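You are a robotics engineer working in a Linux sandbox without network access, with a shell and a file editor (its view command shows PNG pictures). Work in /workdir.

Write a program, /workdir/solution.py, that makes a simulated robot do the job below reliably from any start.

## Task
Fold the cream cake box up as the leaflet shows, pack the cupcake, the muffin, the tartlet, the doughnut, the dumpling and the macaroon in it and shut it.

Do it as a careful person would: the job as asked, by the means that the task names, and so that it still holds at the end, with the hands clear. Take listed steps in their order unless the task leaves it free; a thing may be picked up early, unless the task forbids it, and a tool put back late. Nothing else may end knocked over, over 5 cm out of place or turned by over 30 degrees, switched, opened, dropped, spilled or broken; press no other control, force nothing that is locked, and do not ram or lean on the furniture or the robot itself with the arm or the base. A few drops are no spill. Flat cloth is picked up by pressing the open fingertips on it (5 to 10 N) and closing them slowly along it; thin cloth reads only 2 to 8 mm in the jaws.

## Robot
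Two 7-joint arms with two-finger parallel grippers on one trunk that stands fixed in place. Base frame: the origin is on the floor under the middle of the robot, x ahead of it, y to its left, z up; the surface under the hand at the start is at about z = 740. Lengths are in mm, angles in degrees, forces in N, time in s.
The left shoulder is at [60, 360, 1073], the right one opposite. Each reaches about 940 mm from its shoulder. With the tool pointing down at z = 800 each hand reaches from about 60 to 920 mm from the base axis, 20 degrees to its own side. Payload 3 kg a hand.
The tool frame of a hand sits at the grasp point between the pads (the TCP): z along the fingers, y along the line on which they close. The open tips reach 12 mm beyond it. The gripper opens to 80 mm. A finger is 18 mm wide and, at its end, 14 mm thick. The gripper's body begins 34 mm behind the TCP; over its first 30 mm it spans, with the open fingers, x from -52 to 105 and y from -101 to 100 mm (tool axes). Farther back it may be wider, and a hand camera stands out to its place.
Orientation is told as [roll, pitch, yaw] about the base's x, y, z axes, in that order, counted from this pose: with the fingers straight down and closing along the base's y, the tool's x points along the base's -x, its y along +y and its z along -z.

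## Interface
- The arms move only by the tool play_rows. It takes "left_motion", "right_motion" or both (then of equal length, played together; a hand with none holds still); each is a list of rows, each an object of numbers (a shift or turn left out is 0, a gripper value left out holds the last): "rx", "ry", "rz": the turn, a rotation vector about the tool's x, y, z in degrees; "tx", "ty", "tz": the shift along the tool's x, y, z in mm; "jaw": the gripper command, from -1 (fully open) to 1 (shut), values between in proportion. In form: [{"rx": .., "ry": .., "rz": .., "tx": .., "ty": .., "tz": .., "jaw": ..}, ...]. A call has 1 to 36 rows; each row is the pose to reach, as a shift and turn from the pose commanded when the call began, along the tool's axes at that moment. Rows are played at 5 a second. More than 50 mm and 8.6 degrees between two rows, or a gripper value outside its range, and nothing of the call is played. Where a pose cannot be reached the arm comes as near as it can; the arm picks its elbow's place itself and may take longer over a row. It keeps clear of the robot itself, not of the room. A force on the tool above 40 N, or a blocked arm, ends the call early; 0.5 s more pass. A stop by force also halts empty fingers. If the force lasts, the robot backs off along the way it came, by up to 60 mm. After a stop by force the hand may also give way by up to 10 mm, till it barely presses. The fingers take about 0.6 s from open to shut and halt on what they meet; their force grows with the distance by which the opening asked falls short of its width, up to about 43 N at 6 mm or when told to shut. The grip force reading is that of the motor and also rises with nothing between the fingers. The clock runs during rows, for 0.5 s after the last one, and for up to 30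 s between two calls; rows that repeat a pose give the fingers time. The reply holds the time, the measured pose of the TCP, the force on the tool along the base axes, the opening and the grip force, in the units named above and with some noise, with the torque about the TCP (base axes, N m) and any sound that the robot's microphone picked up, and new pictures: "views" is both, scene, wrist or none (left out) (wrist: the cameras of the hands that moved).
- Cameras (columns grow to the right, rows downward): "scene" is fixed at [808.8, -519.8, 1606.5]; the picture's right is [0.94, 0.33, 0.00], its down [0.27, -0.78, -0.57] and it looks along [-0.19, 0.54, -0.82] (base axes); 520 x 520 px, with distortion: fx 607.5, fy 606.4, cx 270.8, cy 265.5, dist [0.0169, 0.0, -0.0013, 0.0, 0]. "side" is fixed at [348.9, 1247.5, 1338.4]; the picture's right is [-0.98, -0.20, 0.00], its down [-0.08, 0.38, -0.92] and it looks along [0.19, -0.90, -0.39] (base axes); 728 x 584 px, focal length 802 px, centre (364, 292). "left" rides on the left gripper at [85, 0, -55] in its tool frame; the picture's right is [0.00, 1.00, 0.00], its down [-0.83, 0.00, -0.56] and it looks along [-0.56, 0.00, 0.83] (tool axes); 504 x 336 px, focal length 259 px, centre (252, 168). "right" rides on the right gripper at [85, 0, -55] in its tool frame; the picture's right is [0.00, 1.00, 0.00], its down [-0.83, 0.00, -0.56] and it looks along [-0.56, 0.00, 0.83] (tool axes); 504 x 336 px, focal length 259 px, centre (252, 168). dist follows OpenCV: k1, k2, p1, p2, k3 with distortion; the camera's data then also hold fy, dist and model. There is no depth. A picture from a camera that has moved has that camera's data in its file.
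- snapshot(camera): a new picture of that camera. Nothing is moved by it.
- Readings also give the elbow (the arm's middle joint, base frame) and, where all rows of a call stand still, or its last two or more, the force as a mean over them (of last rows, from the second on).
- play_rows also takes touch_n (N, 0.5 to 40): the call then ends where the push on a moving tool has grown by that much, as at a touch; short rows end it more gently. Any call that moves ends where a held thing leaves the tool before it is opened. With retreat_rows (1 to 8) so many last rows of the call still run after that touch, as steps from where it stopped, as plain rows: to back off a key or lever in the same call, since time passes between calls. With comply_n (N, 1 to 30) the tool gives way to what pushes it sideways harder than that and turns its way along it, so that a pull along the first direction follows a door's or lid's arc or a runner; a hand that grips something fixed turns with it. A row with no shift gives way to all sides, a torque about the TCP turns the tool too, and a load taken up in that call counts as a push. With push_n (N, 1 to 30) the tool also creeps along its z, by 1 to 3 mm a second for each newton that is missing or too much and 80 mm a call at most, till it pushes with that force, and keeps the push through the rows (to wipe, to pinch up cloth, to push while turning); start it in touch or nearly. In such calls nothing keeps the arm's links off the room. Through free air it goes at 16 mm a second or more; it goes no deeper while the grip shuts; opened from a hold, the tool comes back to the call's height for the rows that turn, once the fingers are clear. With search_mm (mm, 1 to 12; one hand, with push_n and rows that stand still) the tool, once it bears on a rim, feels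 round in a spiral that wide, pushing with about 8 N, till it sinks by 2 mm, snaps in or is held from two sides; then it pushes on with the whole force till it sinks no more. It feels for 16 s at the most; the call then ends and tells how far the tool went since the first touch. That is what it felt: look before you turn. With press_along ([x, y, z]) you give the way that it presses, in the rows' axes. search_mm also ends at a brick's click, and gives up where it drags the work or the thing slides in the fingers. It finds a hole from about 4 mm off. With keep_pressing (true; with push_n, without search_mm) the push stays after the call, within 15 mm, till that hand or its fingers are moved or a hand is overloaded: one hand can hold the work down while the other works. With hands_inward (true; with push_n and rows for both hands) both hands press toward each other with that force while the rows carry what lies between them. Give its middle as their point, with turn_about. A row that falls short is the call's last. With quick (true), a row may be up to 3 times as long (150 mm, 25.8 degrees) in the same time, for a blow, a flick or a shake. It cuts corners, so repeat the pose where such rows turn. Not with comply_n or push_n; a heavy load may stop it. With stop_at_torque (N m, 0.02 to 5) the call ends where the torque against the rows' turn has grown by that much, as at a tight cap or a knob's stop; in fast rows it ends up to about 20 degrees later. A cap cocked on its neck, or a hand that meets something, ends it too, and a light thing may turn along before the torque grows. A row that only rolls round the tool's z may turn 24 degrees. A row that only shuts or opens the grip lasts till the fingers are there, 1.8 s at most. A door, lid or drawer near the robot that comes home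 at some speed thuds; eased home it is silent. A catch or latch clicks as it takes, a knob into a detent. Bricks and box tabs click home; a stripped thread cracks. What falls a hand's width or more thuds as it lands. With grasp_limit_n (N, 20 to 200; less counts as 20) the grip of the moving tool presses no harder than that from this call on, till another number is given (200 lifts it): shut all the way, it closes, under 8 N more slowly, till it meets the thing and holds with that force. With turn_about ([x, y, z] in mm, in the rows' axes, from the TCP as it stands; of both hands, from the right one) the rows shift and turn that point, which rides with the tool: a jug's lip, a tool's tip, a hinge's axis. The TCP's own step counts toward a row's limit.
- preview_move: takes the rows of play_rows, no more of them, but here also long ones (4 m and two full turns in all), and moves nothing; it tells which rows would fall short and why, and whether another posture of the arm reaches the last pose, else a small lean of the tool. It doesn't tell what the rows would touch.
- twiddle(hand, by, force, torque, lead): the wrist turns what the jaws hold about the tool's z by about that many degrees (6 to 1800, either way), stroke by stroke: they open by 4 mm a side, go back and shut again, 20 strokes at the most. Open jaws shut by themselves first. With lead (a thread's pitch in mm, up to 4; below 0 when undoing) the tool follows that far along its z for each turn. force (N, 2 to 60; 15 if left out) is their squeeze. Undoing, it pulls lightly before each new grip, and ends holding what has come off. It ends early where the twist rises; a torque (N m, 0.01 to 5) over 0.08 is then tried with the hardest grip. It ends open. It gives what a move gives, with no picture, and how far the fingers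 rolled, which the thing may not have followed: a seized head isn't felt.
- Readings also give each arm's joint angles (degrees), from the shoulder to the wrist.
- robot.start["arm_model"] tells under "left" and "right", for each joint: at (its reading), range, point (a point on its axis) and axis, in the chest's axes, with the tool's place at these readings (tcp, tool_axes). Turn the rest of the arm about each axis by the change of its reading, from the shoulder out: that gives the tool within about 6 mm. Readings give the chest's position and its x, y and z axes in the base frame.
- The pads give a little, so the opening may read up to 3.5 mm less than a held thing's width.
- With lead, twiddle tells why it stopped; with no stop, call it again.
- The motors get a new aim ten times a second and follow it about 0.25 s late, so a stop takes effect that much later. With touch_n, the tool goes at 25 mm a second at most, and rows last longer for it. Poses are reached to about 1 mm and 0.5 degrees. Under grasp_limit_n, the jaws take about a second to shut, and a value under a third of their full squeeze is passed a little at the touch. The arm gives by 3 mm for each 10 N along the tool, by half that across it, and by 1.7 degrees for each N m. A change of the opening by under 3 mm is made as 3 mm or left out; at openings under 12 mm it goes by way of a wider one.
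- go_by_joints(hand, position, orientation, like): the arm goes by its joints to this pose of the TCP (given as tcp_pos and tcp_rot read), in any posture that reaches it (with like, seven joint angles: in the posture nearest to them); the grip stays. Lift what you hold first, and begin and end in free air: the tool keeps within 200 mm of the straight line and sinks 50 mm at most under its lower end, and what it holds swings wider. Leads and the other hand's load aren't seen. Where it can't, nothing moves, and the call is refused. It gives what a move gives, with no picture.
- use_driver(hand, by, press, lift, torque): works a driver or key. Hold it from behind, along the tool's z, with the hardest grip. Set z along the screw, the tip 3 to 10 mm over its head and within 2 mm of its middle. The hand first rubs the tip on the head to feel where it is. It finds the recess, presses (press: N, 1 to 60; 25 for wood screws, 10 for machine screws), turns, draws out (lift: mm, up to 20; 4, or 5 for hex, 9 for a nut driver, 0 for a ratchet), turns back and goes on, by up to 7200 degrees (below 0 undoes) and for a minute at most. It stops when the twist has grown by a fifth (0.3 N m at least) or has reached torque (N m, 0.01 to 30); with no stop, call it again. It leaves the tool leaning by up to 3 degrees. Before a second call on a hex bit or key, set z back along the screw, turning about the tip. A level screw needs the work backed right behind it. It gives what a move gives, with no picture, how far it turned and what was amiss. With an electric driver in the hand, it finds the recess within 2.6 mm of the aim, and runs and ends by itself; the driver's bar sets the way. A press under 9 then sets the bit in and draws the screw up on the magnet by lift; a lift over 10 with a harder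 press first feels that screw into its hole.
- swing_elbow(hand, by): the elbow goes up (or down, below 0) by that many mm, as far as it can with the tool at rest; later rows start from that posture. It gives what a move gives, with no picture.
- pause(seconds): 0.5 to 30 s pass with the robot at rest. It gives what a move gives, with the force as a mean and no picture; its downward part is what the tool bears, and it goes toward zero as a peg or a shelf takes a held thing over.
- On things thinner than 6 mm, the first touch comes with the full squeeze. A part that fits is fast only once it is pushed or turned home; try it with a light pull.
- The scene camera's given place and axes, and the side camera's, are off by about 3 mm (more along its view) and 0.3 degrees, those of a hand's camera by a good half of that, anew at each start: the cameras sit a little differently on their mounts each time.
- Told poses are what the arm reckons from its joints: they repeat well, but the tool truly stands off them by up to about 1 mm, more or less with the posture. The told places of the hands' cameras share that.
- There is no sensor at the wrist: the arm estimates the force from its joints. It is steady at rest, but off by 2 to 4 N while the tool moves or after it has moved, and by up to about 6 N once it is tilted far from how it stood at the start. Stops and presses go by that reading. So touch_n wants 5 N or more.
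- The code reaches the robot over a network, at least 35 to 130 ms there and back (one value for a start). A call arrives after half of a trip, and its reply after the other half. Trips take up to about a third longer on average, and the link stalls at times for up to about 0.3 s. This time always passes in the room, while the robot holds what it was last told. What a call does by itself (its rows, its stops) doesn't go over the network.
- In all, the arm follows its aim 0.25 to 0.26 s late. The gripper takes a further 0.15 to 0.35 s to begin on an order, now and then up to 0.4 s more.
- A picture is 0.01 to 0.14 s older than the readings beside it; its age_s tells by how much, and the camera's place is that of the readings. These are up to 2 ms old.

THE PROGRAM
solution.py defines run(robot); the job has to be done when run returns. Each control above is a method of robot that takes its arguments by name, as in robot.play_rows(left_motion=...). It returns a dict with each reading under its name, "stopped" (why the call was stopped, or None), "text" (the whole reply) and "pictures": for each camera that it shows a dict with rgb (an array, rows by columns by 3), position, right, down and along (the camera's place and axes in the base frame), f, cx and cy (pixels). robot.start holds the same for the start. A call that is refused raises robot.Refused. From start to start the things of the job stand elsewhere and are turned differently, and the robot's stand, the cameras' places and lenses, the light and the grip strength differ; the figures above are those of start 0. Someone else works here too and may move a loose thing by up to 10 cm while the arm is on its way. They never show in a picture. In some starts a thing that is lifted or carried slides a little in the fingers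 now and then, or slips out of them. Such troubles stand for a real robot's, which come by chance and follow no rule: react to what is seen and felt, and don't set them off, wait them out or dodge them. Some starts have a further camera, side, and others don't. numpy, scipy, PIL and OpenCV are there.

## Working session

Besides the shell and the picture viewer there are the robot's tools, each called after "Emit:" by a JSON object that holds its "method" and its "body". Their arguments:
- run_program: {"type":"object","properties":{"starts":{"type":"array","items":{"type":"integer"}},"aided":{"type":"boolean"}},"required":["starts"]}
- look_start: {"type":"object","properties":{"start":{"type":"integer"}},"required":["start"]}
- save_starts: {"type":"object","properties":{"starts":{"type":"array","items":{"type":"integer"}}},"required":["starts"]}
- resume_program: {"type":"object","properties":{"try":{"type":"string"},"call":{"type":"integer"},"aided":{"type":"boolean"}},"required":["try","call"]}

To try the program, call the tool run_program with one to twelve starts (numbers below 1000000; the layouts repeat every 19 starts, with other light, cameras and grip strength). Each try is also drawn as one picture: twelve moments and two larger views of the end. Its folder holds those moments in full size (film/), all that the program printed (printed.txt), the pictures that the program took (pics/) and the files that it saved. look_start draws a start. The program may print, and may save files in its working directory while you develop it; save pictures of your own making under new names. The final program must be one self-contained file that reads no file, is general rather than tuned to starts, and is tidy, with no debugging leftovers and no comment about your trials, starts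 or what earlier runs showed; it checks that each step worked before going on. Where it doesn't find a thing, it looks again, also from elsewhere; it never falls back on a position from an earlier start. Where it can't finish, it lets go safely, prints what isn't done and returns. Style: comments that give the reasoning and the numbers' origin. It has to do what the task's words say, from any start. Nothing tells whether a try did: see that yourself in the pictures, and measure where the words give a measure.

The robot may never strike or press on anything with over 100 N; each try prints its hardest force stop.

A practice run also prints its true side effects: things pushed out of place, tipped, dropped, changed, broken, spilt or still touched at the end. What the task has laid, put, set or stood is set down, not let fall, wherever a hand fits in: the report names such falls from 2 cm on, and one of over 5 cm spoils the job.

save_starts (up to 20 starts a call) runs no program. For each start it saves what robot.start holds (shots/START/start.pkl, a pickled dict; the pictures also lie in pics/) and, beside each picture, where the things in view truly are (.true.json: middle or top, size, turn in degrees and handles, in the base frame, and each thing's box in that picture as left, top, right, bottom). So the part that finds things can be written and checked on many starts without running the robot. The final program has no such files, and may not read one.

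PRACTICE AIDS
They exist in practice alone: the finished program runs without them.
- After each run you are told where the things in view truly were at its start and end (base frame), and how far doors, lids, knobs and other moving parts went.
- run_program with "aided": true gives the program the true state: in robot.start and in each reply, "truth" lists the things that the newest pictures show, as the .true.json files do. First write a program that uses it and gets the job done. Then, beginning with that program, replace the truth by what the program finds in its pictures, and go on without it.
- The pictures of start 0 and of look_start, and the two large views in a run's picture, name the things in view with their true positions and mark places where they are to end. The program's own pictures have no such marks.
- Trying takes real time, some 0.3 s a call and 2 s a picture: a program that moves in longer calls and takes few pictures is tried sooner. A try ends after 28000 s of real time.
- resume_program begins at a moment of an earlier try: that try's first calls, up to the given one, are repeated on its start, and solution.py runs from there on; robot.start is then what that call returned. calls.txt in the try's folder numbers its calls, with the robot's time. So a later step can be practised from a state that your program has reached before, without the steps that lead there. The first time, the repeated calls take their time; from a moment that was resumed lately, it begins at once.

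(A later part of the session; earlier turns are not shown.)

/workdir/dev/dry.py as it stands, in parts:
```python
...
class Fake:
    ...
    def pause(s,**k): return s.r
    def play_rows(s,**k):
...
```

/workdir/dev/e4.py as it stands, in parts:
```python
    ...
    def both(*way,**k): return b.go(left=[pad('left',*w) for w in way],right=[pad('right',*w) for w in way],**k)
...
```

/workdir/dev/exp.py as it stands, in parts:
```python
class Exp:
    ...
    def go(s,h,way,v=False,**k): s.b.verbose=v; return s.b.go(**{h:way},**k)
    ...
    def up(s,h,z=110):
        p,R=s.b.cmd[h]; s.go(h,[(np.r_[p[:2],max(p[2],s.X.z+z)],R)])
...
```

View /workdir/start0/pics/000_scene.png

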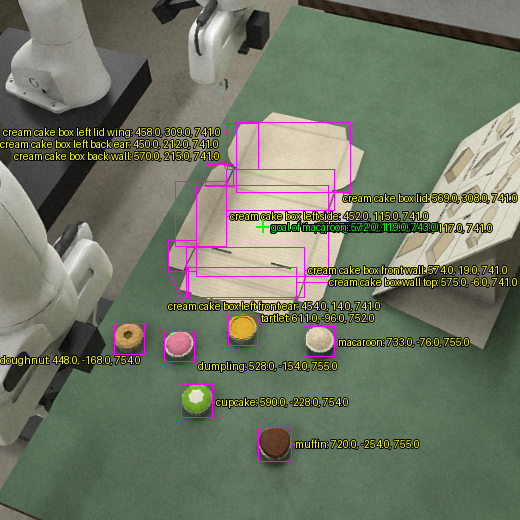

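```bash
cd /workdir && ls runs/027_start4 runs/027_start4/film runs/002_start5/pics | head -100; cat runs/027_start4/printed.txt | tail -50; cat shots/4/pics/000_scene.true.json | head -c 3500
```

```text
runs/027_start4:
calls.txt
film
film.png
pics
printed.txt
solution.py

runs/027_start4/film:
00_0s.png
01_0s.png
02_13s.png
03_18s.png
04_25s.png
05_33s.png
06_48s.png
07_55s.png
08_62s.png
09_67s.png
10_83s.png
11_84s.png
   ANG {} box [[584.0, 150.0, 741.0], 0.0, 0] seen 10
l 6.3 [126.1  22.1  16.8] e [1.1 0.1 9.5] 0.1 F [-7.6, 2.8, 20.6] w 60.1
r 16.6 [-104.6  -16.3   14.2] e [-4.1  0.8  2.7] 0.6 F [-11.3, -6.8, 9.5] w 70.6
  GAP [11.  4.  2.  4.] arms 9
  TXT ['right hand out of reach, approached as far as the arm can: row 5 (row 5: the arm would meet the other arm; short by 6.0 mm and 6.0 degrees)']
r 18.2 [-89.8 -17.   23.8] e [-3.7  0.1 -4.3] 5.8 F [-0.7, -1.9, 2.0] w 70.0
   ANG {} box [[589.0, 150.0, 741.0], 0.0, 0] seen 10
  GAP [14.  4.  2.  0.] arms 14
   ANG {} box [[589.0, 150.0, 741.0], 0.0, 0] seen 10
  TXT ['stopped in row 15 (right hand): the force on the tool passed its limit at 53 N (the readings are from after the stop); the commanded pose is now the measured one']
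  SHORT right [-10.5   1.1   5.4]
STOP stopped in row 15 (right hand): the force on the tool passed its limit at 53 N (the readings are from after th
r 24.7 [-111.   -16.    16.9] e [0. 0. 0.] 0.0 F [0.5, -3.3, 3.9] w 79.9
  GAP [10.  4.  2.  4.] arms 7
  TXT ['right hand out of reach, approached as far as the arm can: row 5 (row 5: the arm would meet the other arm; short by 5.0 mm and 5.0 degrees)']
r 26.3 [-88.7 -16.7  24.4] e [-2.6  0.4 -3.7] 5.3 F [-2.4, -2.2, -0.2] w 70.0
   ANG {} box [[596.0, 151.0, 741.0], 0.0, 0] seen 10
  GAP [10.  4.  2.  0.] arms 10
   ANG {} box [[596.0, 151.0, 741.0], 0.0, 0] seen 10
  TXT ['stopped in row 15 (right hand): the force on the tool passed its limit at 44 N (the readings are from after the stop); the commanded pose is now the measured one']
STOP stopped in row 15 (right hand): the force on the tool passed its limit at 44 N (the readings are from after th
r 32.7 [-110.3  -14.6   17.1] e [0. 0. 0.] 0.0 F [-0.8, -7.2, 5.7] w 79.9
  GAP [9. 4. 2. 3.] arms 4
  TXT ['right hand out of reach, approached as far as the arm can: row 4 (row 4: the arm would meet the other arm; short by 3.0 mm and 3.0 degrees)']
r 34.1 [-89.9 -18.2  22.7] e [-3.8 -1.1 -5.4] 7.2 F [-1.5, -2.2, -1.7] w 69.6
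   ANG {'left side': 0.6} box [[604.0, 150.0, 741.0], 2.0, 0] seen 10
  GAP [10.  4.  2.  0.] arms 8
   ANG {'left side': 0.6} box [[602.0, 150.0, 741.0], 1.0, 0] seen 10
  TXT ['stopped in row 11 (right hand): the force on the tool passed its limit at 61 N (the readings are from after the stop); the commanded pose is now the measured one']
STOP stopped in row 11 (right hand): the force on the tool passed its limit at 61 N (the readings are from after th
  GAP [13.  4.  2. 14.] arms 26
r 42.2 [-91.1 -16.8  35. ] e [-1.7  0.3 -0.6] 0.3 F [-0.6, -1.2, 0.8] w 0.0
   ANG {} box [[610.0, 150.0, 741.0], 2.0, 0] seen 10
  GAP [14.  4.  2.  0.] arms 26
   ANG {} box [[610.0, 150.0, 741.0], 2.0, 0] seen 10
  SHORT left [3.6 0.5 9.9]
r 57.7 [-78.4 -26.5  16.9] e [-0.4  1.5  9.6] 0.2 F [-0.8, -5.5, 20.5] w 59.4
l 66.8 [104.7  22.3  14.8] e [4.1 2.1 3.2] 0.6 F [11.1, 0.4, 1.0] w 71.9
l 69.0 [90.4 23.3 30.8] e [4.2 3.1 2.6] 0.5 F [7.1, 4.1, 1.1] w 71.6
   ANG {'right side': 40.7} box [[607.0, 153.0, 741.0], 3.0, 0] seen 10
   ANG {'right side': 15.7} box [[609.0, 153.0, 741.0], 3.0, 0] seen 10
l 77.1 [90.6 21.2 37.5] e [1.1 0.9 1.8] 0.2 F [3.6, 0.5, 0.3] w 0.0
   ANG {'right side': 134.1} box [[608.0, 154.0, 741.0], 3.0, 0] seen 10
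   ANG {'right side': 77.8} box [[609.0, 154.0, 741.0], 3.0, 0] seen 10
{"time_s": 0.0, "things": [{"name": "cream cake box", "centre": [584.0, 150.0, 741.0], "size": [198.0, 153.0, 3.0], "yaw": 0.0, "tilt": 0, "foot_top_z": [740.0, 743.0], "box": [220, 265, 345, 336]}, {"name": "cupcake", "centre": [466.0, -120.0, 754.0], "size": [46.0, 46.0, 29.0], "yaw": 124.0, "tilt": 0, "foot_top_z": [740.0, 769.0], "box": [348, 206, 370, 225]}, {"name": "cream cake box inside", "top": [584.0, 152.0, 743.0], "size": [171.0, 116.0], "yaw": 0.0}, {"name": "muffin", "centre": [565.0, -83.0, 755.0], "size": [46.0, 46.0, 30.0], "yaw": 15.0, "tilt": 0, "foot_top_z": [740.0, 770.0], "box": [299, 210, 321, 231]}, {"name": "tartlet", "centre": [477.0, -211.0, 752.0], "size": [46.0, 46.0, 24.0], "yaw": -88.0, "tilt": 0, "foot_top_z": [740.0, 763.0], "box": [344, 184, 365, 203]}, {"name": "doughnut", "centre": [648.0, -83.0, 754.0], "size": [46.0, 46.0, 29.0], "yaw": 21.0, "tilt": 0, "foot_top_z": [740.0, 769.0], "box": [259, 207, 281, 228]}, {"name": "dumpling", "centre": [593.0, -291.0, 755.0], "size": [46.0, 46.0, 31.0], "yaw": -113.0, "tilt": 0, "foot_top_z": [740.0, 771.0], "box": [297, 165, 316, 182]}, {"name": "macaroon", "centre": [612.0, -189.0, 755.0], "size": [46.0, 46.0, 31.0], "yaw": -29.0, "tilt": 0, "foot_top_z": [740.0, 771.0], "box": [283, 186, 303, 203]}, {"name": "cream cake box left side", "centre": [463.0, 151.0, 741.0], "moves": "turns", "axis": [0.01, 1.0, 0.0], "pivot": [485.0, 151.0, 741.0], "now": 0.0, "shut_open": [90.0, 0.0], "box": [341, 276, 369, 337]}, {"name": "cream cake box back wall", "centre": [584.0, 249.0, 741.0], "moves": "turns", "axis": [1.0, -0.01, 0.0], "pivot": [584.0, 227.0, 741.0], "now": -0.0, "shut_open": [90.0, 0.0], "box": [214, 321, 340, 356]},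 {"name": "cream cake box left back ear", "centre": [464.0, 249.0, 741.0], "handles": [[473.0, 267.0, 741.0]], "moves": "turns", "axis": [1.0, -0.01, 0.0], "pivot": [463.0, 224.0, 741.0], "now": 0.0, "shut_open": [90.0, 0.0], "box": [341, 333, 366, 360]}, {"name": "cream cake box front wall", "centre": [583.0, 52.0, 741.0], "moves": "turns", "axis": [-1.0, 0.01, 0.0], "pivot": [583.0, 74.0, 741.0], "now": -0.0, "shut_open": [90.0, 0.0], "box": [240, 251, 347, 276]}, {"name": "cream cake box left front ear", "centre": [463.0, 51.0, 741.0], "handles": [[471.0, 30.0, 741.0]], "moves": "turns", "axis": [-1.0, 0.01, 0.0], "pivot": [462.0, 78.0, 741.0], "now": -0.0, "shut_open": [90.0, 0.0], "box": [347, 259, 368, 279]}, {"name": "cream cake box wall top", "centre": [583.0, 27.0, 741.0], "moves": "turns", "axis": [-1.0, 0.01, 0.0], "pivot": [583.0, 31.0, 741.0], "now": -0.0, "shut_open": [90.0, 0.0], "box": [246, 250, 345, 261]}, {"name": "cream cake box right side", "centre": [704.0, 150.0, 741.0], "moves": "turns", "axis": [-0.01, -1.0, 0.0], "pivot": [683.0, 150.0, 741.0], "now": 0.0, "shut_open": [90.0, 0.0], "box": [195, 264, 239, 321]}, {"name": "cream cake box inner wall", "centre": [583.0, 3.0, 741.0], "handles": [[583.0, -10.0, 741.0]], "moves": "turns", "axis": [-1.0, 0.01, 0.0], "pivot": [583.0, 24.0, 741.0], "now": 0.0, "shut_open": [90.0, 0.0], "box": [247, 238, 345, 259]}]}ls: cannot access 'runs/002_start5/pics': No such file or directory
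```

```bash
cd /workdir && cat dev/top.py; python3 -c "
import pickle,numpy as np
np.set_printoptions(suppress=True,linewidth=200,precision=2)
s=pickle.load(open('shots/0/start.pkl','rb'))
print(s.keys())
for h in('left','right'):
    for k,v in s['arm_model'][h].items(): print(h,k,np.array(v).tolist())
print({k:(v if k!='rgb' else v.shape) for k,v in s['pictures']['left'].items()})
"; head -20 runs/027_start4/calls.txt | cut -c1-200; ls runs; du -sh runs
```

```text
import sys,json,pickle; sys.path.insert(0,'dev')
from ortho import *
ims=[]
for s in range(19):
    d=pickle.load(open(f'shots/{s}/start.pkl','rb'))
    T={x['name']:x for x in json.load(open(f'shots/{s}/pics/000_scene.true.json'))['things']}
    b=T['cream cake box']; a=np.radians(b['yaw'])
    v,u=np.meshgrid(np.arange(420,-520,-2.4),np.arange(330,-280,-2.4))
    P=np.stack([b['centre'][0]+u*np.cos(a)-v*np.sin(a),b['centre'][1]+u*np.sin(a)+v*np.cos(a),u*0+741],-1)
    c=d['pictures']['scene']; q=proj(c,P).astype(np.float32)-0.5
    im=cv2.remap(c['rgb'],q[...,0],q[...,1],cv2.INTER_LINEAR)[:,:,::-1].copy()
    cv2.putText(im,f"{s} {b['centre'][:2]} {b['yaw']}",(5,15),0,0.5,(0,0,255),2); ims.append(im)
ims.append(ims[0]*0)
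cv2.imwrite('dev/a.png',np.vstack([np.hstack(ims[i*4:i*4+4]) for i in range(5)]))
dict_keys(['stopped', 'text', 'time_s', 'left_tcp_pos', 'left_tcp_rot', 'left_wrist_force', 'left_torque', 'left_grip_width', 'left_grip_force', 'left_joint angles', 'left_elbow', 'right_tcp_pos', 'right_tcp_rot', 'right_wrist_force', 'right_torque', 'right_grip_width', 'right_grip_force', 'right_joint angles', 'right_elbow', 'chest position', 'chest axes', 'pictures', 'arm_model'])
left at [18.74, -7.13, 5.1, 129.77, 0.75, 57.33, 23.4]
left range [[-164.0, 164.0], [-99.0, 99.0], [-164.0, 164.0], [6.0, 174.0], [-164.0, 164.0], [-33.0, 179.0], [-209.0, 119.0]]
left point [[60.0, 360.0, 0.0], [60.0, 360.0, 0.0], [22.8, 372.6, 313.6], [97.7, 339.5, 323.8], [434.8, 192.4, 186.0], [434.8, 192.4, 186.0], [515.6, 157.5, 79.0]]
left axis [[0.0, 0.0, -1.0], [0.3213, 0.947, 0.0], [0.1176, -0.0399, -0.9923], [0.4036, 0.9149, 0.011], [-0.7727, 0.3343, 0.5396], [0.3971, 0.9178, 0.0001], [-0.0002, 0.0, 1.0]]
left slides [False, False, False, False, False, False, False]
left tcp [515.6, 157.5, -21.0]
left tool_axes [[-1.0, -0.0001, -0.0002], [0.0, 1.0, 0.0], [0.0002, 0.0, -1.0]]
right at [-0.41, -12.94, 3.79, 138.61, 1.01, 54.39, 2.69]
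right range [[-164.0, 164.0], [-99.0, 99.0], [-164.0, 164.0], [6.0, 174.0], [-164.0, 164.0], [-33.0, 179.0], [-209.0, 119.0]]
right point [[60.0, -360.0, 0.0], [60.0, -360.0, 0.0], [-10.8, -359.5, 308.0], [69.5, -354.6, 326.4], [429.0, -336.3, 169.4], [429.0, -336.3, 169.4], [516.8, -332.2, 62.3]]
right axis [[0.0, 0.0, 1.0], [0.0071, 1.0, 0.0], [-0.2239, 0.0016, 0.9746], [-0.0574, 0.9982, -0.0148], [0.8113, 0.038, -0.5834], [-0.0472, 0.9989, -0.0005], [-0.0014, -0.0005, -1.0]]
right slides [False, False, False, False, False, False, False]
right tcp [516.7, -332.2, -37.7]
right tool_axes [[-1.0, -0.0002, 0.0014], [-0.0002, 1.0, -0.0005], [-0.0014, -0.0005, -1.0]]
{'position': array([ 430.9,  157.9, 1107.5]), 'right': array([-0.,  1.,  0.]), 'down': array([0.83, 0.  , 0.56]), 'along': array([ 0.56,  0.  , -0.83]), 'f': 258.9, 'cx': 252.0, 'cy': 168.0, 'age_s': 0.055, 'rgb': (336, 504, 3)}
1 0.1 s snapshot
2 0.9 s play_rows
3 4.3 s play_rows
4 6.3 s play_rows
5 7.1 s play_rows
6 10.8 s play_rows
7 13.0 s play_rows
8 16.6 s play_rows
9 18.2 s play_rows
10 18.3 s snapshot
11 19.7 s play_rows
12 19.7 s snapshot
13 20.9 s play_rows
14 24.7 s play_rows
15 26.3 s play_rows
16 26.4 s snapshot
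17 27.8 s play_rows
18 27.9 s snapshot
19 29.0 s play_rows
20 32.7 s play_rows
002_start5
003_start4
004_start4
005_start4
006_start4
007_start4
008_start4
009_start4
010_start4
011_start4
012_start4
013_start4
014_start4
015_start4
016_start4
017_start4
018_start4
019_start4
020_start4
021_start4
022_start4
023_start4
024_start4
025_start4
026_start4
027_start4
028_start4
029_start4
158M	runs
```

```bash
cd /workdir && python3 dev/top.py; ls runs/002_start5 runs/003_start4 runs/023_start4/pics | head -40
```

```text
runs/002_start5:
calls.txt
film.png
printed.txt
solution.py

runs/003_start4:
calls.txt
film.png
printed.txt
solution.py

runs/023_start4/pics:
033_scene.json
033_scene.png
038_left.json
038_left.png
040_left.json
040_left.png
042_left.json
042_left.png
045_left.json
045_left.png
047_left.json
047_left.png
051_left.json
051_left.png
054_left.json
054_left.png
058_left.json
058_left.png
061_left.json
061_left.png
065_left.json
065_left.png
067_left.json
067_left.png
073_left.json
073_left.png
076_left.json
```

View /workdir/dev/a.png

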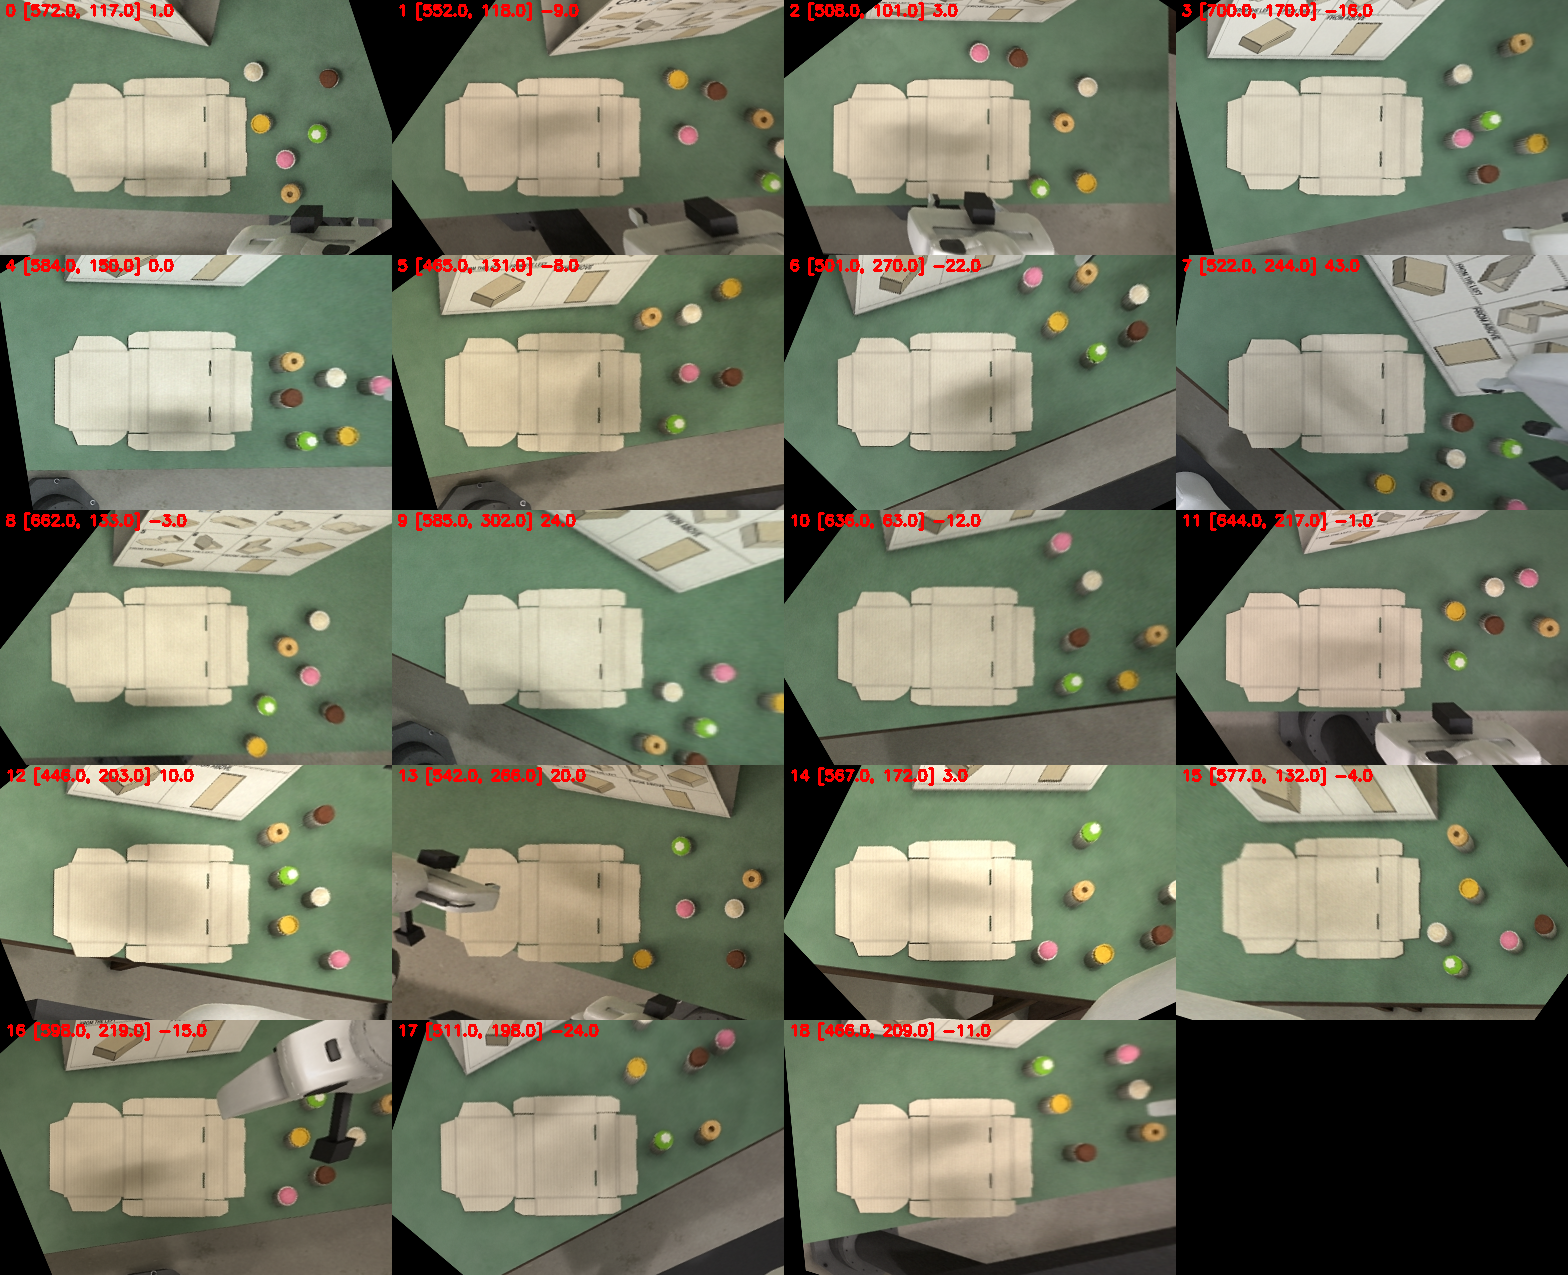

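```bash
mkdir -p /workdir/src && cd /workdir && cat > src/a_head.py <<'EOF'
"""Fold the cake box, pack the six pastries and shut the lid."""
from collections import namedtuple
from itertools import product

import cv2
import numpy as np
from scipy.spatial.transform import Rotation

HANDS = ('left', 'right')
OTHER = {'left': 'right', 'right': 'left'}
UP = np.array([0.0, 0.0, 1.0])
DOWNWARD = np.diag([-1.0, 1.0, -1.0])      # the tool's axes at roll, pitch and yaw 0
TABLE = 740.0

Pose = namedtuple('Pose', 'p R w')         # TCP, tool axes as columns, opening of the jaws


class GiveUp(Exception):
    """A step has failed for good."""


def unit(v):
    v = np.asarray(v, float)
    return v / max(np.linalg.norm(v), 1e-12)


def cos_sin(degrees):
    return np.cos(np.radians(degrees)), np.sin(np.radians(degrees))


def bearing(v):
    return np.degrees(np.arctan2(v[1], v[0]))


def wrap(degrees):
    return (degrees + 180) % 360 - 180


def turn(axis, degrees):
    x, y, z = unit(axis)
    c, s = cos_sin(degrees)
    K = np.array([[0, -z, y], [z, 0, -x], [-y, x, 0]])
    return np.eye(3) + s * K + (1 - c) * K @ K


def shifted(pose, by):
    return pose._replace(p=pose.p + by)

EOF
cat > src/b_box.py <<'EOF'

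# ---------------------------------------------------------------------------- the box
# Box frame: the origin is on the table under the middle of the floor, v points to the lid,
# u to the right side (away from the robot), z up. The cut is measured off the flat blank.
CARD = 2.8
Panel = namedtuple('Panel', 'parent hinge out length outline')


def make_panels():
    panels = {}

    def add(name, parent, hinge, out, length, outline):
        panels[name] = Panel(parent, np.r_[hinge, CARD / 2], np.r_[out, 0.0], length, np.array(outline, float))

    def across(half):
        return half + [(-u, v) for u, v in reversed(half)]

    add('floor', None, (0, 0), (0, 1), 0, across([(99, -76.5), (99, 76.5)]))
    add('front wall', 'floor', (0, -76.5), (0, -1), 43.1, across([(99, -119.6), (99, -76.5)]))
    add('wall top', 'front wall', (0, -119.6), (0, -1), 6.7, across([(96, -126.3), (96, -119.6)]))
    add('inner wall', 'wall top', (0, -126.3), (0, -1), 39.7, across([(93, -166), (93, -126.3)]))
    add('back wall', 'floor', (0, 76.5), (0, 1), 43.2, across([(99, 76.5), (99, 119.7)]))
    add('lid', 'back wall', (0, 119.7), (0, 1), 143.8, across([(94.4, 119.7), (94.4, 263.5)]))
    add('lid flap', 'lid', (0, 263.5), (0, 1), 34.5, across([(88, 263.5), (77, 298)]))
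    for side, s in (('left', -1), ('right', 1)):
        def mirror(outline):
            return [(s * u, v) for u, v in outline][::s]
        add(side + ' side', 'floor', (s * 99, 0), (s, 0), 42,
            mirror([(99, -74.5), (141, -74.5), (141, 74.5), (99, 74.5)]))
        add(side + ' front ear', side + ' side', (s * 120, -73.3), (0, -1), 54.7,
            mirror([(101, -73.3), (101, -128), (128, -128), (139, -110), (139, -73.3)]))
        add(side + ' back ear', side + ' side', (s * 120, 73.3), (0, 1), 51.7,
            mirror([(101, 73.3), (139, 73.3), (139, 104), (129, 125), (101, 125)]))
        add(side + ' lid wing', 'lid', (s * 94.4, 205), (s, 0), 33.9,
            mirror([(94.4, 128), (108, 132), (121, 146), (128.3, 167), (128.3, 244), (94.4, 257)]))
    return panels


PANELS = make_panels()


def along_outline(outline, spacing):
    """Points at about that spacing round a closed outline."""
    return np.vstack([np.linspace(a, b, int(np.linalg.norm(b - a) / spacing) + 1, endpoint=False)
                      for a, b in zip(outline, np.roll(outline, -1, 0))])


class Box:
    """Where the box lies and how far each crease is folded."""

    def __init__(self, x, y, yaw, angles=None):
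        self.origin = np.array([x, y, TABLE])
        self.yaw = yaw
        self.axes = turn(UP, yaw)
        self.angles = dict(angles or dict.fromkeys(PANELS, 0.0))

    def bent(self, angles):
        return Box(*self.origin[:2], self.yaw, {**self.angles, **angles})

    def point(self, u, v, z=0.0):
        return self.origin + self.axes @ [u, v, z]

    def local(self, p):
        return (p - self.origin) @ self.axes

    def frame(self, name):
        """Turn and shift that take a panel from the flat blank to the base frame."""
        panel = PANELS[name]
        if panel.parent is None:
            return self.axes, self.origin
        R, t = self.frame(panel.parent)
        fold = turn([panel.out[1], -panel.out[0], 0], self.angles[name])
        return R @ fold, t + R @ (panel.hinge - fold @ panel.hinge)

    def crease(self, name):
        """A crease's middle, the way in which its panel points when flat, and the way in which it folds."""
        panel = PANELS[name]
        R, t = self.frame(panel.parent)
        return R @ panel.hinge + t, R @ panel.out, R[:, 2]

    def place(self, name, flat, z=CARD / 2):
        R, t = self.frame(name)
        return np.c_[flat, np.full(len(flat), z)] @ R.T + t

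    def rim(self, spacing=10):
        return np.vstack([self.place(name, along_outline(panel.outline, spacing)) for name, panel in PANELS.items()])

EOF
cat > src/c_arm.py <<'EOF'

# ---------------------------------------------------------------------------- hands and arms
TIP = 12.0             # the fingertips' end along the tool's z
HALF_FINGER = 8.75     # half a finger's width
FINGER = 14.0          # a fingertip's thickness
# The hand as boxes (x, y and z from-to in tool axes): body, plug, camera with its arm, wrist.
BODY = [(-31, 31, -45, 45, -105, -34), (-26, 26, -80, 80, -105, -34), (-20, 20, -102, 102, -110, -34),
        (-52, -28, -22, 22, -77, -42), (72, 110, -16, 16, -80, -47), (30, 75, -7, 7, -95, -65),
        (-44, 44, -44, 44, -230, -105), (-45, 0, 40, 80, -150, -105), (-12, 12, -84, -44, -126, -105)]


def hand_boxes(opening, fingers=True):
    """Middles and half sizes of the boxes that make up a hand."""
    boxes = list(BODY)
    for a, b, top, end in ((0, FINGER, -7, TIP), (5, 22, -21, -7), (11, 26, -41, -21)) if fingers else ():
        a, b = a + opening / 2, b + opening / 2
        boxes += [(-9, 9, a, b, top, end), (-9, 9, -b, -a, top, end)]
    boxes = np.array(boxes, float).reshape(-1, 3, 2)
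    return boxes.mean(2), np.diff(boxes)[..., 0] / 2


@lru_cache(None)
def hand_skin(opening):
    points = []
    for middle, half in zip(*hand_boxes(opening)):
        grid = np.stack(np.meshgrid(*[np.linspace(-1, 1, int(h / 9) + 2) for h in half]), -1).reshape(-1, 3)
        points.append(middle + grid[(abs(grid) == 1).any(1)] * half)
    return np.vstack(points)


def hand_points(pose):
    return hand_skin(round(pose.w)) @ pose.R.T + pose.p


def hand_gap(pose, points, fingers=True):
    """Least distance from a hand to some points; 60 stands for anything more."""
    local = (points - pose.p) @ pose.R
    local = local[(abs(local - [30, 0, -110]) < [142, 162, 182]).all(1)]
    if not len(local):
        return 60.0
    middle, half = hand_boxes(pose.w, fingers)
    d = abs(local[:, None] - middle) - half
    return min(60.0, (np.linalg.norm(np.maximum(d, 0), axis=2) + np.minimum(d.max(2), 0)).min())


def lean_and_yaw(R):
    """An orientation as a yaw followed by a lean (a level rotation vector)."""
    axis = np.array([R[1, 2], -R[0, 2], 0])
    lean = unit(axis) * np.arctan2(np.linalg.norm(axis), -R[2, 2])
    return lean, bearing(-(Rotation.from_rotvec(-lean).as_matrix() @ R)[:, 0])


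class Arm:
    """One arm's kinematics after robot.start['arm_model'], for many poses at once."""
    RADII = np.array([46] * 4 + [52] + [55] * 3 + [62] * 8)     # spheres from the hand up to the elbow

    def __init__(self, start, hand):
        model = start['arm_model'][hand]
        axes, origin = np.array(start['chest axes']).T, np.array(start['chest position'])
        self.at, self.range = np.radians(model['at']), np.radians(model['range'])
        self.points = np.array(model['point']) @ axes.T + origin
        self.axes = np.array([unit(axes @ a) for a in model['axis']])
        self.tool = Pose(axes @ model['tcp'] + origin, axes @ np.array(model['tool_axes']).T, 80)
        self.shoulder = self.points[0]

    def forward(self, q):
        R, t = np.tile(np.eye(3), (len(q), 1, 1)), np.zeros((len(q), 3))
        points, axes = [], []
        for i, (point, axis) in enumerate(zip(self.points, self.axes)):
            points.append(R @ point + t)
            axes.append(R @ axis)
            R = R @ Rotation.from_rotvec(np.outer(q[:, i] - self.at[i], axis)).as_matrix()
            t = points[-1] - R @ point
        return R @ self.tool.p + t, R @ self.tool.R, np.stack(points, 1), np.stack(axes, 1)

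    def yaw(self, pose):
        """A pose's yaw, counted the way round that the last joint can go."""
        middle = bearing(pose.p - self.shoulder) + np.sign(self.axes[6, 2]) * np.degrees(self.range[6].mean())
        return middle + wrap(lean_and_yaw(pose.R)[1] - middle)

    def solve(self, poses, joints):
        """For each pose: whether it is in reach with 4 degrees to spare, and the arm's spheres there."""
        p, R = np.array([pose.p for pose in poses]), np.array([pose.R for pose in poses])
        q = np.tile(np.radians(joints), (len(p), 1))
        tcp, tool, _, _ = self.forward(q[:1])
        now = Pose(tcp[0], tool[0], 0)
        swing = np.radians(bearing((p - self.shoulder).T) - bearing(now.p - self.shoulder))
        q[:, 0] += np.sign(self.axes[0, 2]) * swing
        q[:, 6] += np.sign(self.axes[6, 2]) * (np.radians(np.array([self.yaw(x) for x in poses]) - self.yaw(now)) - swing)
        low, high = (self.range + np.radians([4, -4])).T
        low[3] = np.radians(36)            # the arm is stretched out at 27 degrees
        for _ in range(30):
            tcp, tool, points, axes = self.forward(q)
            error = np.c_[(p - tcp) / 300, Rotation.from_matrix(R @ tool.transpose(0, 2, 1)).as_rotvec()]
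            size = np.linalg.norm(error, axis=1)
            J = np.concatenate([np.cross(axes, tcp[:, None] - points) / 300, axes], 2)
            error *= np.minimum(1, 0.3 / (size + 1e-9))[:, None]
            step = J @ np.linalg.solve(J.transpose(0, 2, 1) @ J + 2e-3 * np.eye(6), error[..., None])
            q = np.clip(q + step[..., 0], low, high)
        wrist, elbow, z = points[:, 5], points[:, 3], tool[:, :, 2]
        spheres = ([tcp - k * z for k in (130, 165, 200, 240)] + [(wrist + tcp - 207 * z) / 2]
                   + [wrist + k * axes[:, 5] for k in (-35, 0, 35)]
                   + [wrist + k * (elbow - wrist) for k in np.linspace(0.15, 1, 8)])
        return size < 0.003, np.stack(spheres, 1)

    def give(self, p, force):
        """How far past its true place the tool must be aimed to exert this force (mm per N, as felt)."""
        R = turn(UP, bearing(p - self.shoulder))
        return R @ np.array([[0.3, 0, 0.17], [0, 0.55, 0], [0.17, 0, 0.5]]) @ R.T @ force


def arm_gap(a, b):
    """Least distance between two arms' spheres; leading axes are kept."""
    d = np.linalg.norm(a[..., :, None, :] - b[..., None, :, :], axis=-1)
    return (d - Arm.RADII[:, None] - Arm.RADII).min((-1, -2))


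class Motion:
    """Plays poses given in the base frame and keeps track of what is commanded."""

    def __init__(self, robot):
        self.robot = robot
        self.reply = robot.start
        self.arms = {hand: Arm(robot.start, hand) for hand in HANDS}
        self.aim = {hand: self.pose(hand) for hand in HANDS}

    def pose(self, hand):
        R = Rotation.from_euler('xyz', self.reply[hand + '_tcp_rot'], degrees=True).as_matrix() @ DOWNWARD
        return Pose(np.array(self.reply[hand + '_tcp_pos'], float), R, self.reply[hand + '_grip_width'])

    def force(self, hand):
        return np.array(self.reply[hand + '_wrist_force'], float)

    def solve(self, hand, poses):
        return self.arms[hand].solve(poses, self.reply[hand + '_joint angles'])

    def rows(self, hand, way, step):
        """Cuts a way into rows of at most `step` mm and 8 degrees."""
        arm, rows, a = self.arms[hand], [], self.aim[hand]
        for b in way:
            leans = np.array([lean_and_yaw(x.R)[0] for x in (a, b)])
            yaws = np.array([arm.yaw(a), arm.yaw(b)])
            angle = np.hypot(np.degrees(np.linalg.norm(leans[1] - leans[0])), yaws[1] - yaws[0])
            n = int(np.ceil(max(np.linalg.norm(b.p - a.p) / step, angle / 7, 1) - 1e-6))
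            for k in np.arange(1, n + 1) / n:
                mix = np.array([1 - k, k])
                R = Rotation.from_rotvec(mix @ leans).as_matrix() @ turn(UP, mix @ yaws) @ DOWNWARD
                rows.append(Pose(a.p + k * (b.p - a.p), R, b.w))
            a = b
        return rows

    def play(self, rows, **options):
        """Plays rows for one hand or both. False if the call was stopped or a row fell short."""
        count = max(map(len, rows.values()))
        rows = {hand: list(poses) + [poses[-1]] * (count - len(poses)) for hand, poses in rows.items()}
        for first in range(0, count, 36):
            motion = {}
            for hand, poses in rows.items():
                base, motion[hand + '_motion'] = self.aim[hand], []
                for pose in poses[first:first + 36]:
                    values = np.r_[(pose.p - base.p) @ base.R,
                                   Rotation.from_matrix(base.R.T @ pose.R).as_rotvec(degrees=True),
                                   np.clip(1 - pose.w / 40, -1, 1)]
                    motion[hand + '_motion'].append(dict(zip(('tx', 'ty', 'tz', 'rx', 'ry', 'rz', 'jaw'), values.tolist())))
            self.reply = self.robot.play_rows(**motion, **options)
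            short = self.reply['stopped'] or 'out of reach' in self.reply['text']
            for hand, poses in rows.items():
                last = poses[first:first + 36][-1]
                self.aim[hand] = self.pose(hand)._replace(w=last.w) if short else last
            if short:
                return False
        return True

    def move(self, hand, way, step=45, **options):
        return self.play({hand: self.rows(hand, way, step)}, **options)

    def wait(self, seconds):
        self.reply = self.robot.pause(seconds=seconds)

EOF
sed -i 's/^from itertools import product/from functools import lru_cache\nfrom itertools import product/' src/a_head.py
```

```text
(no output)
```

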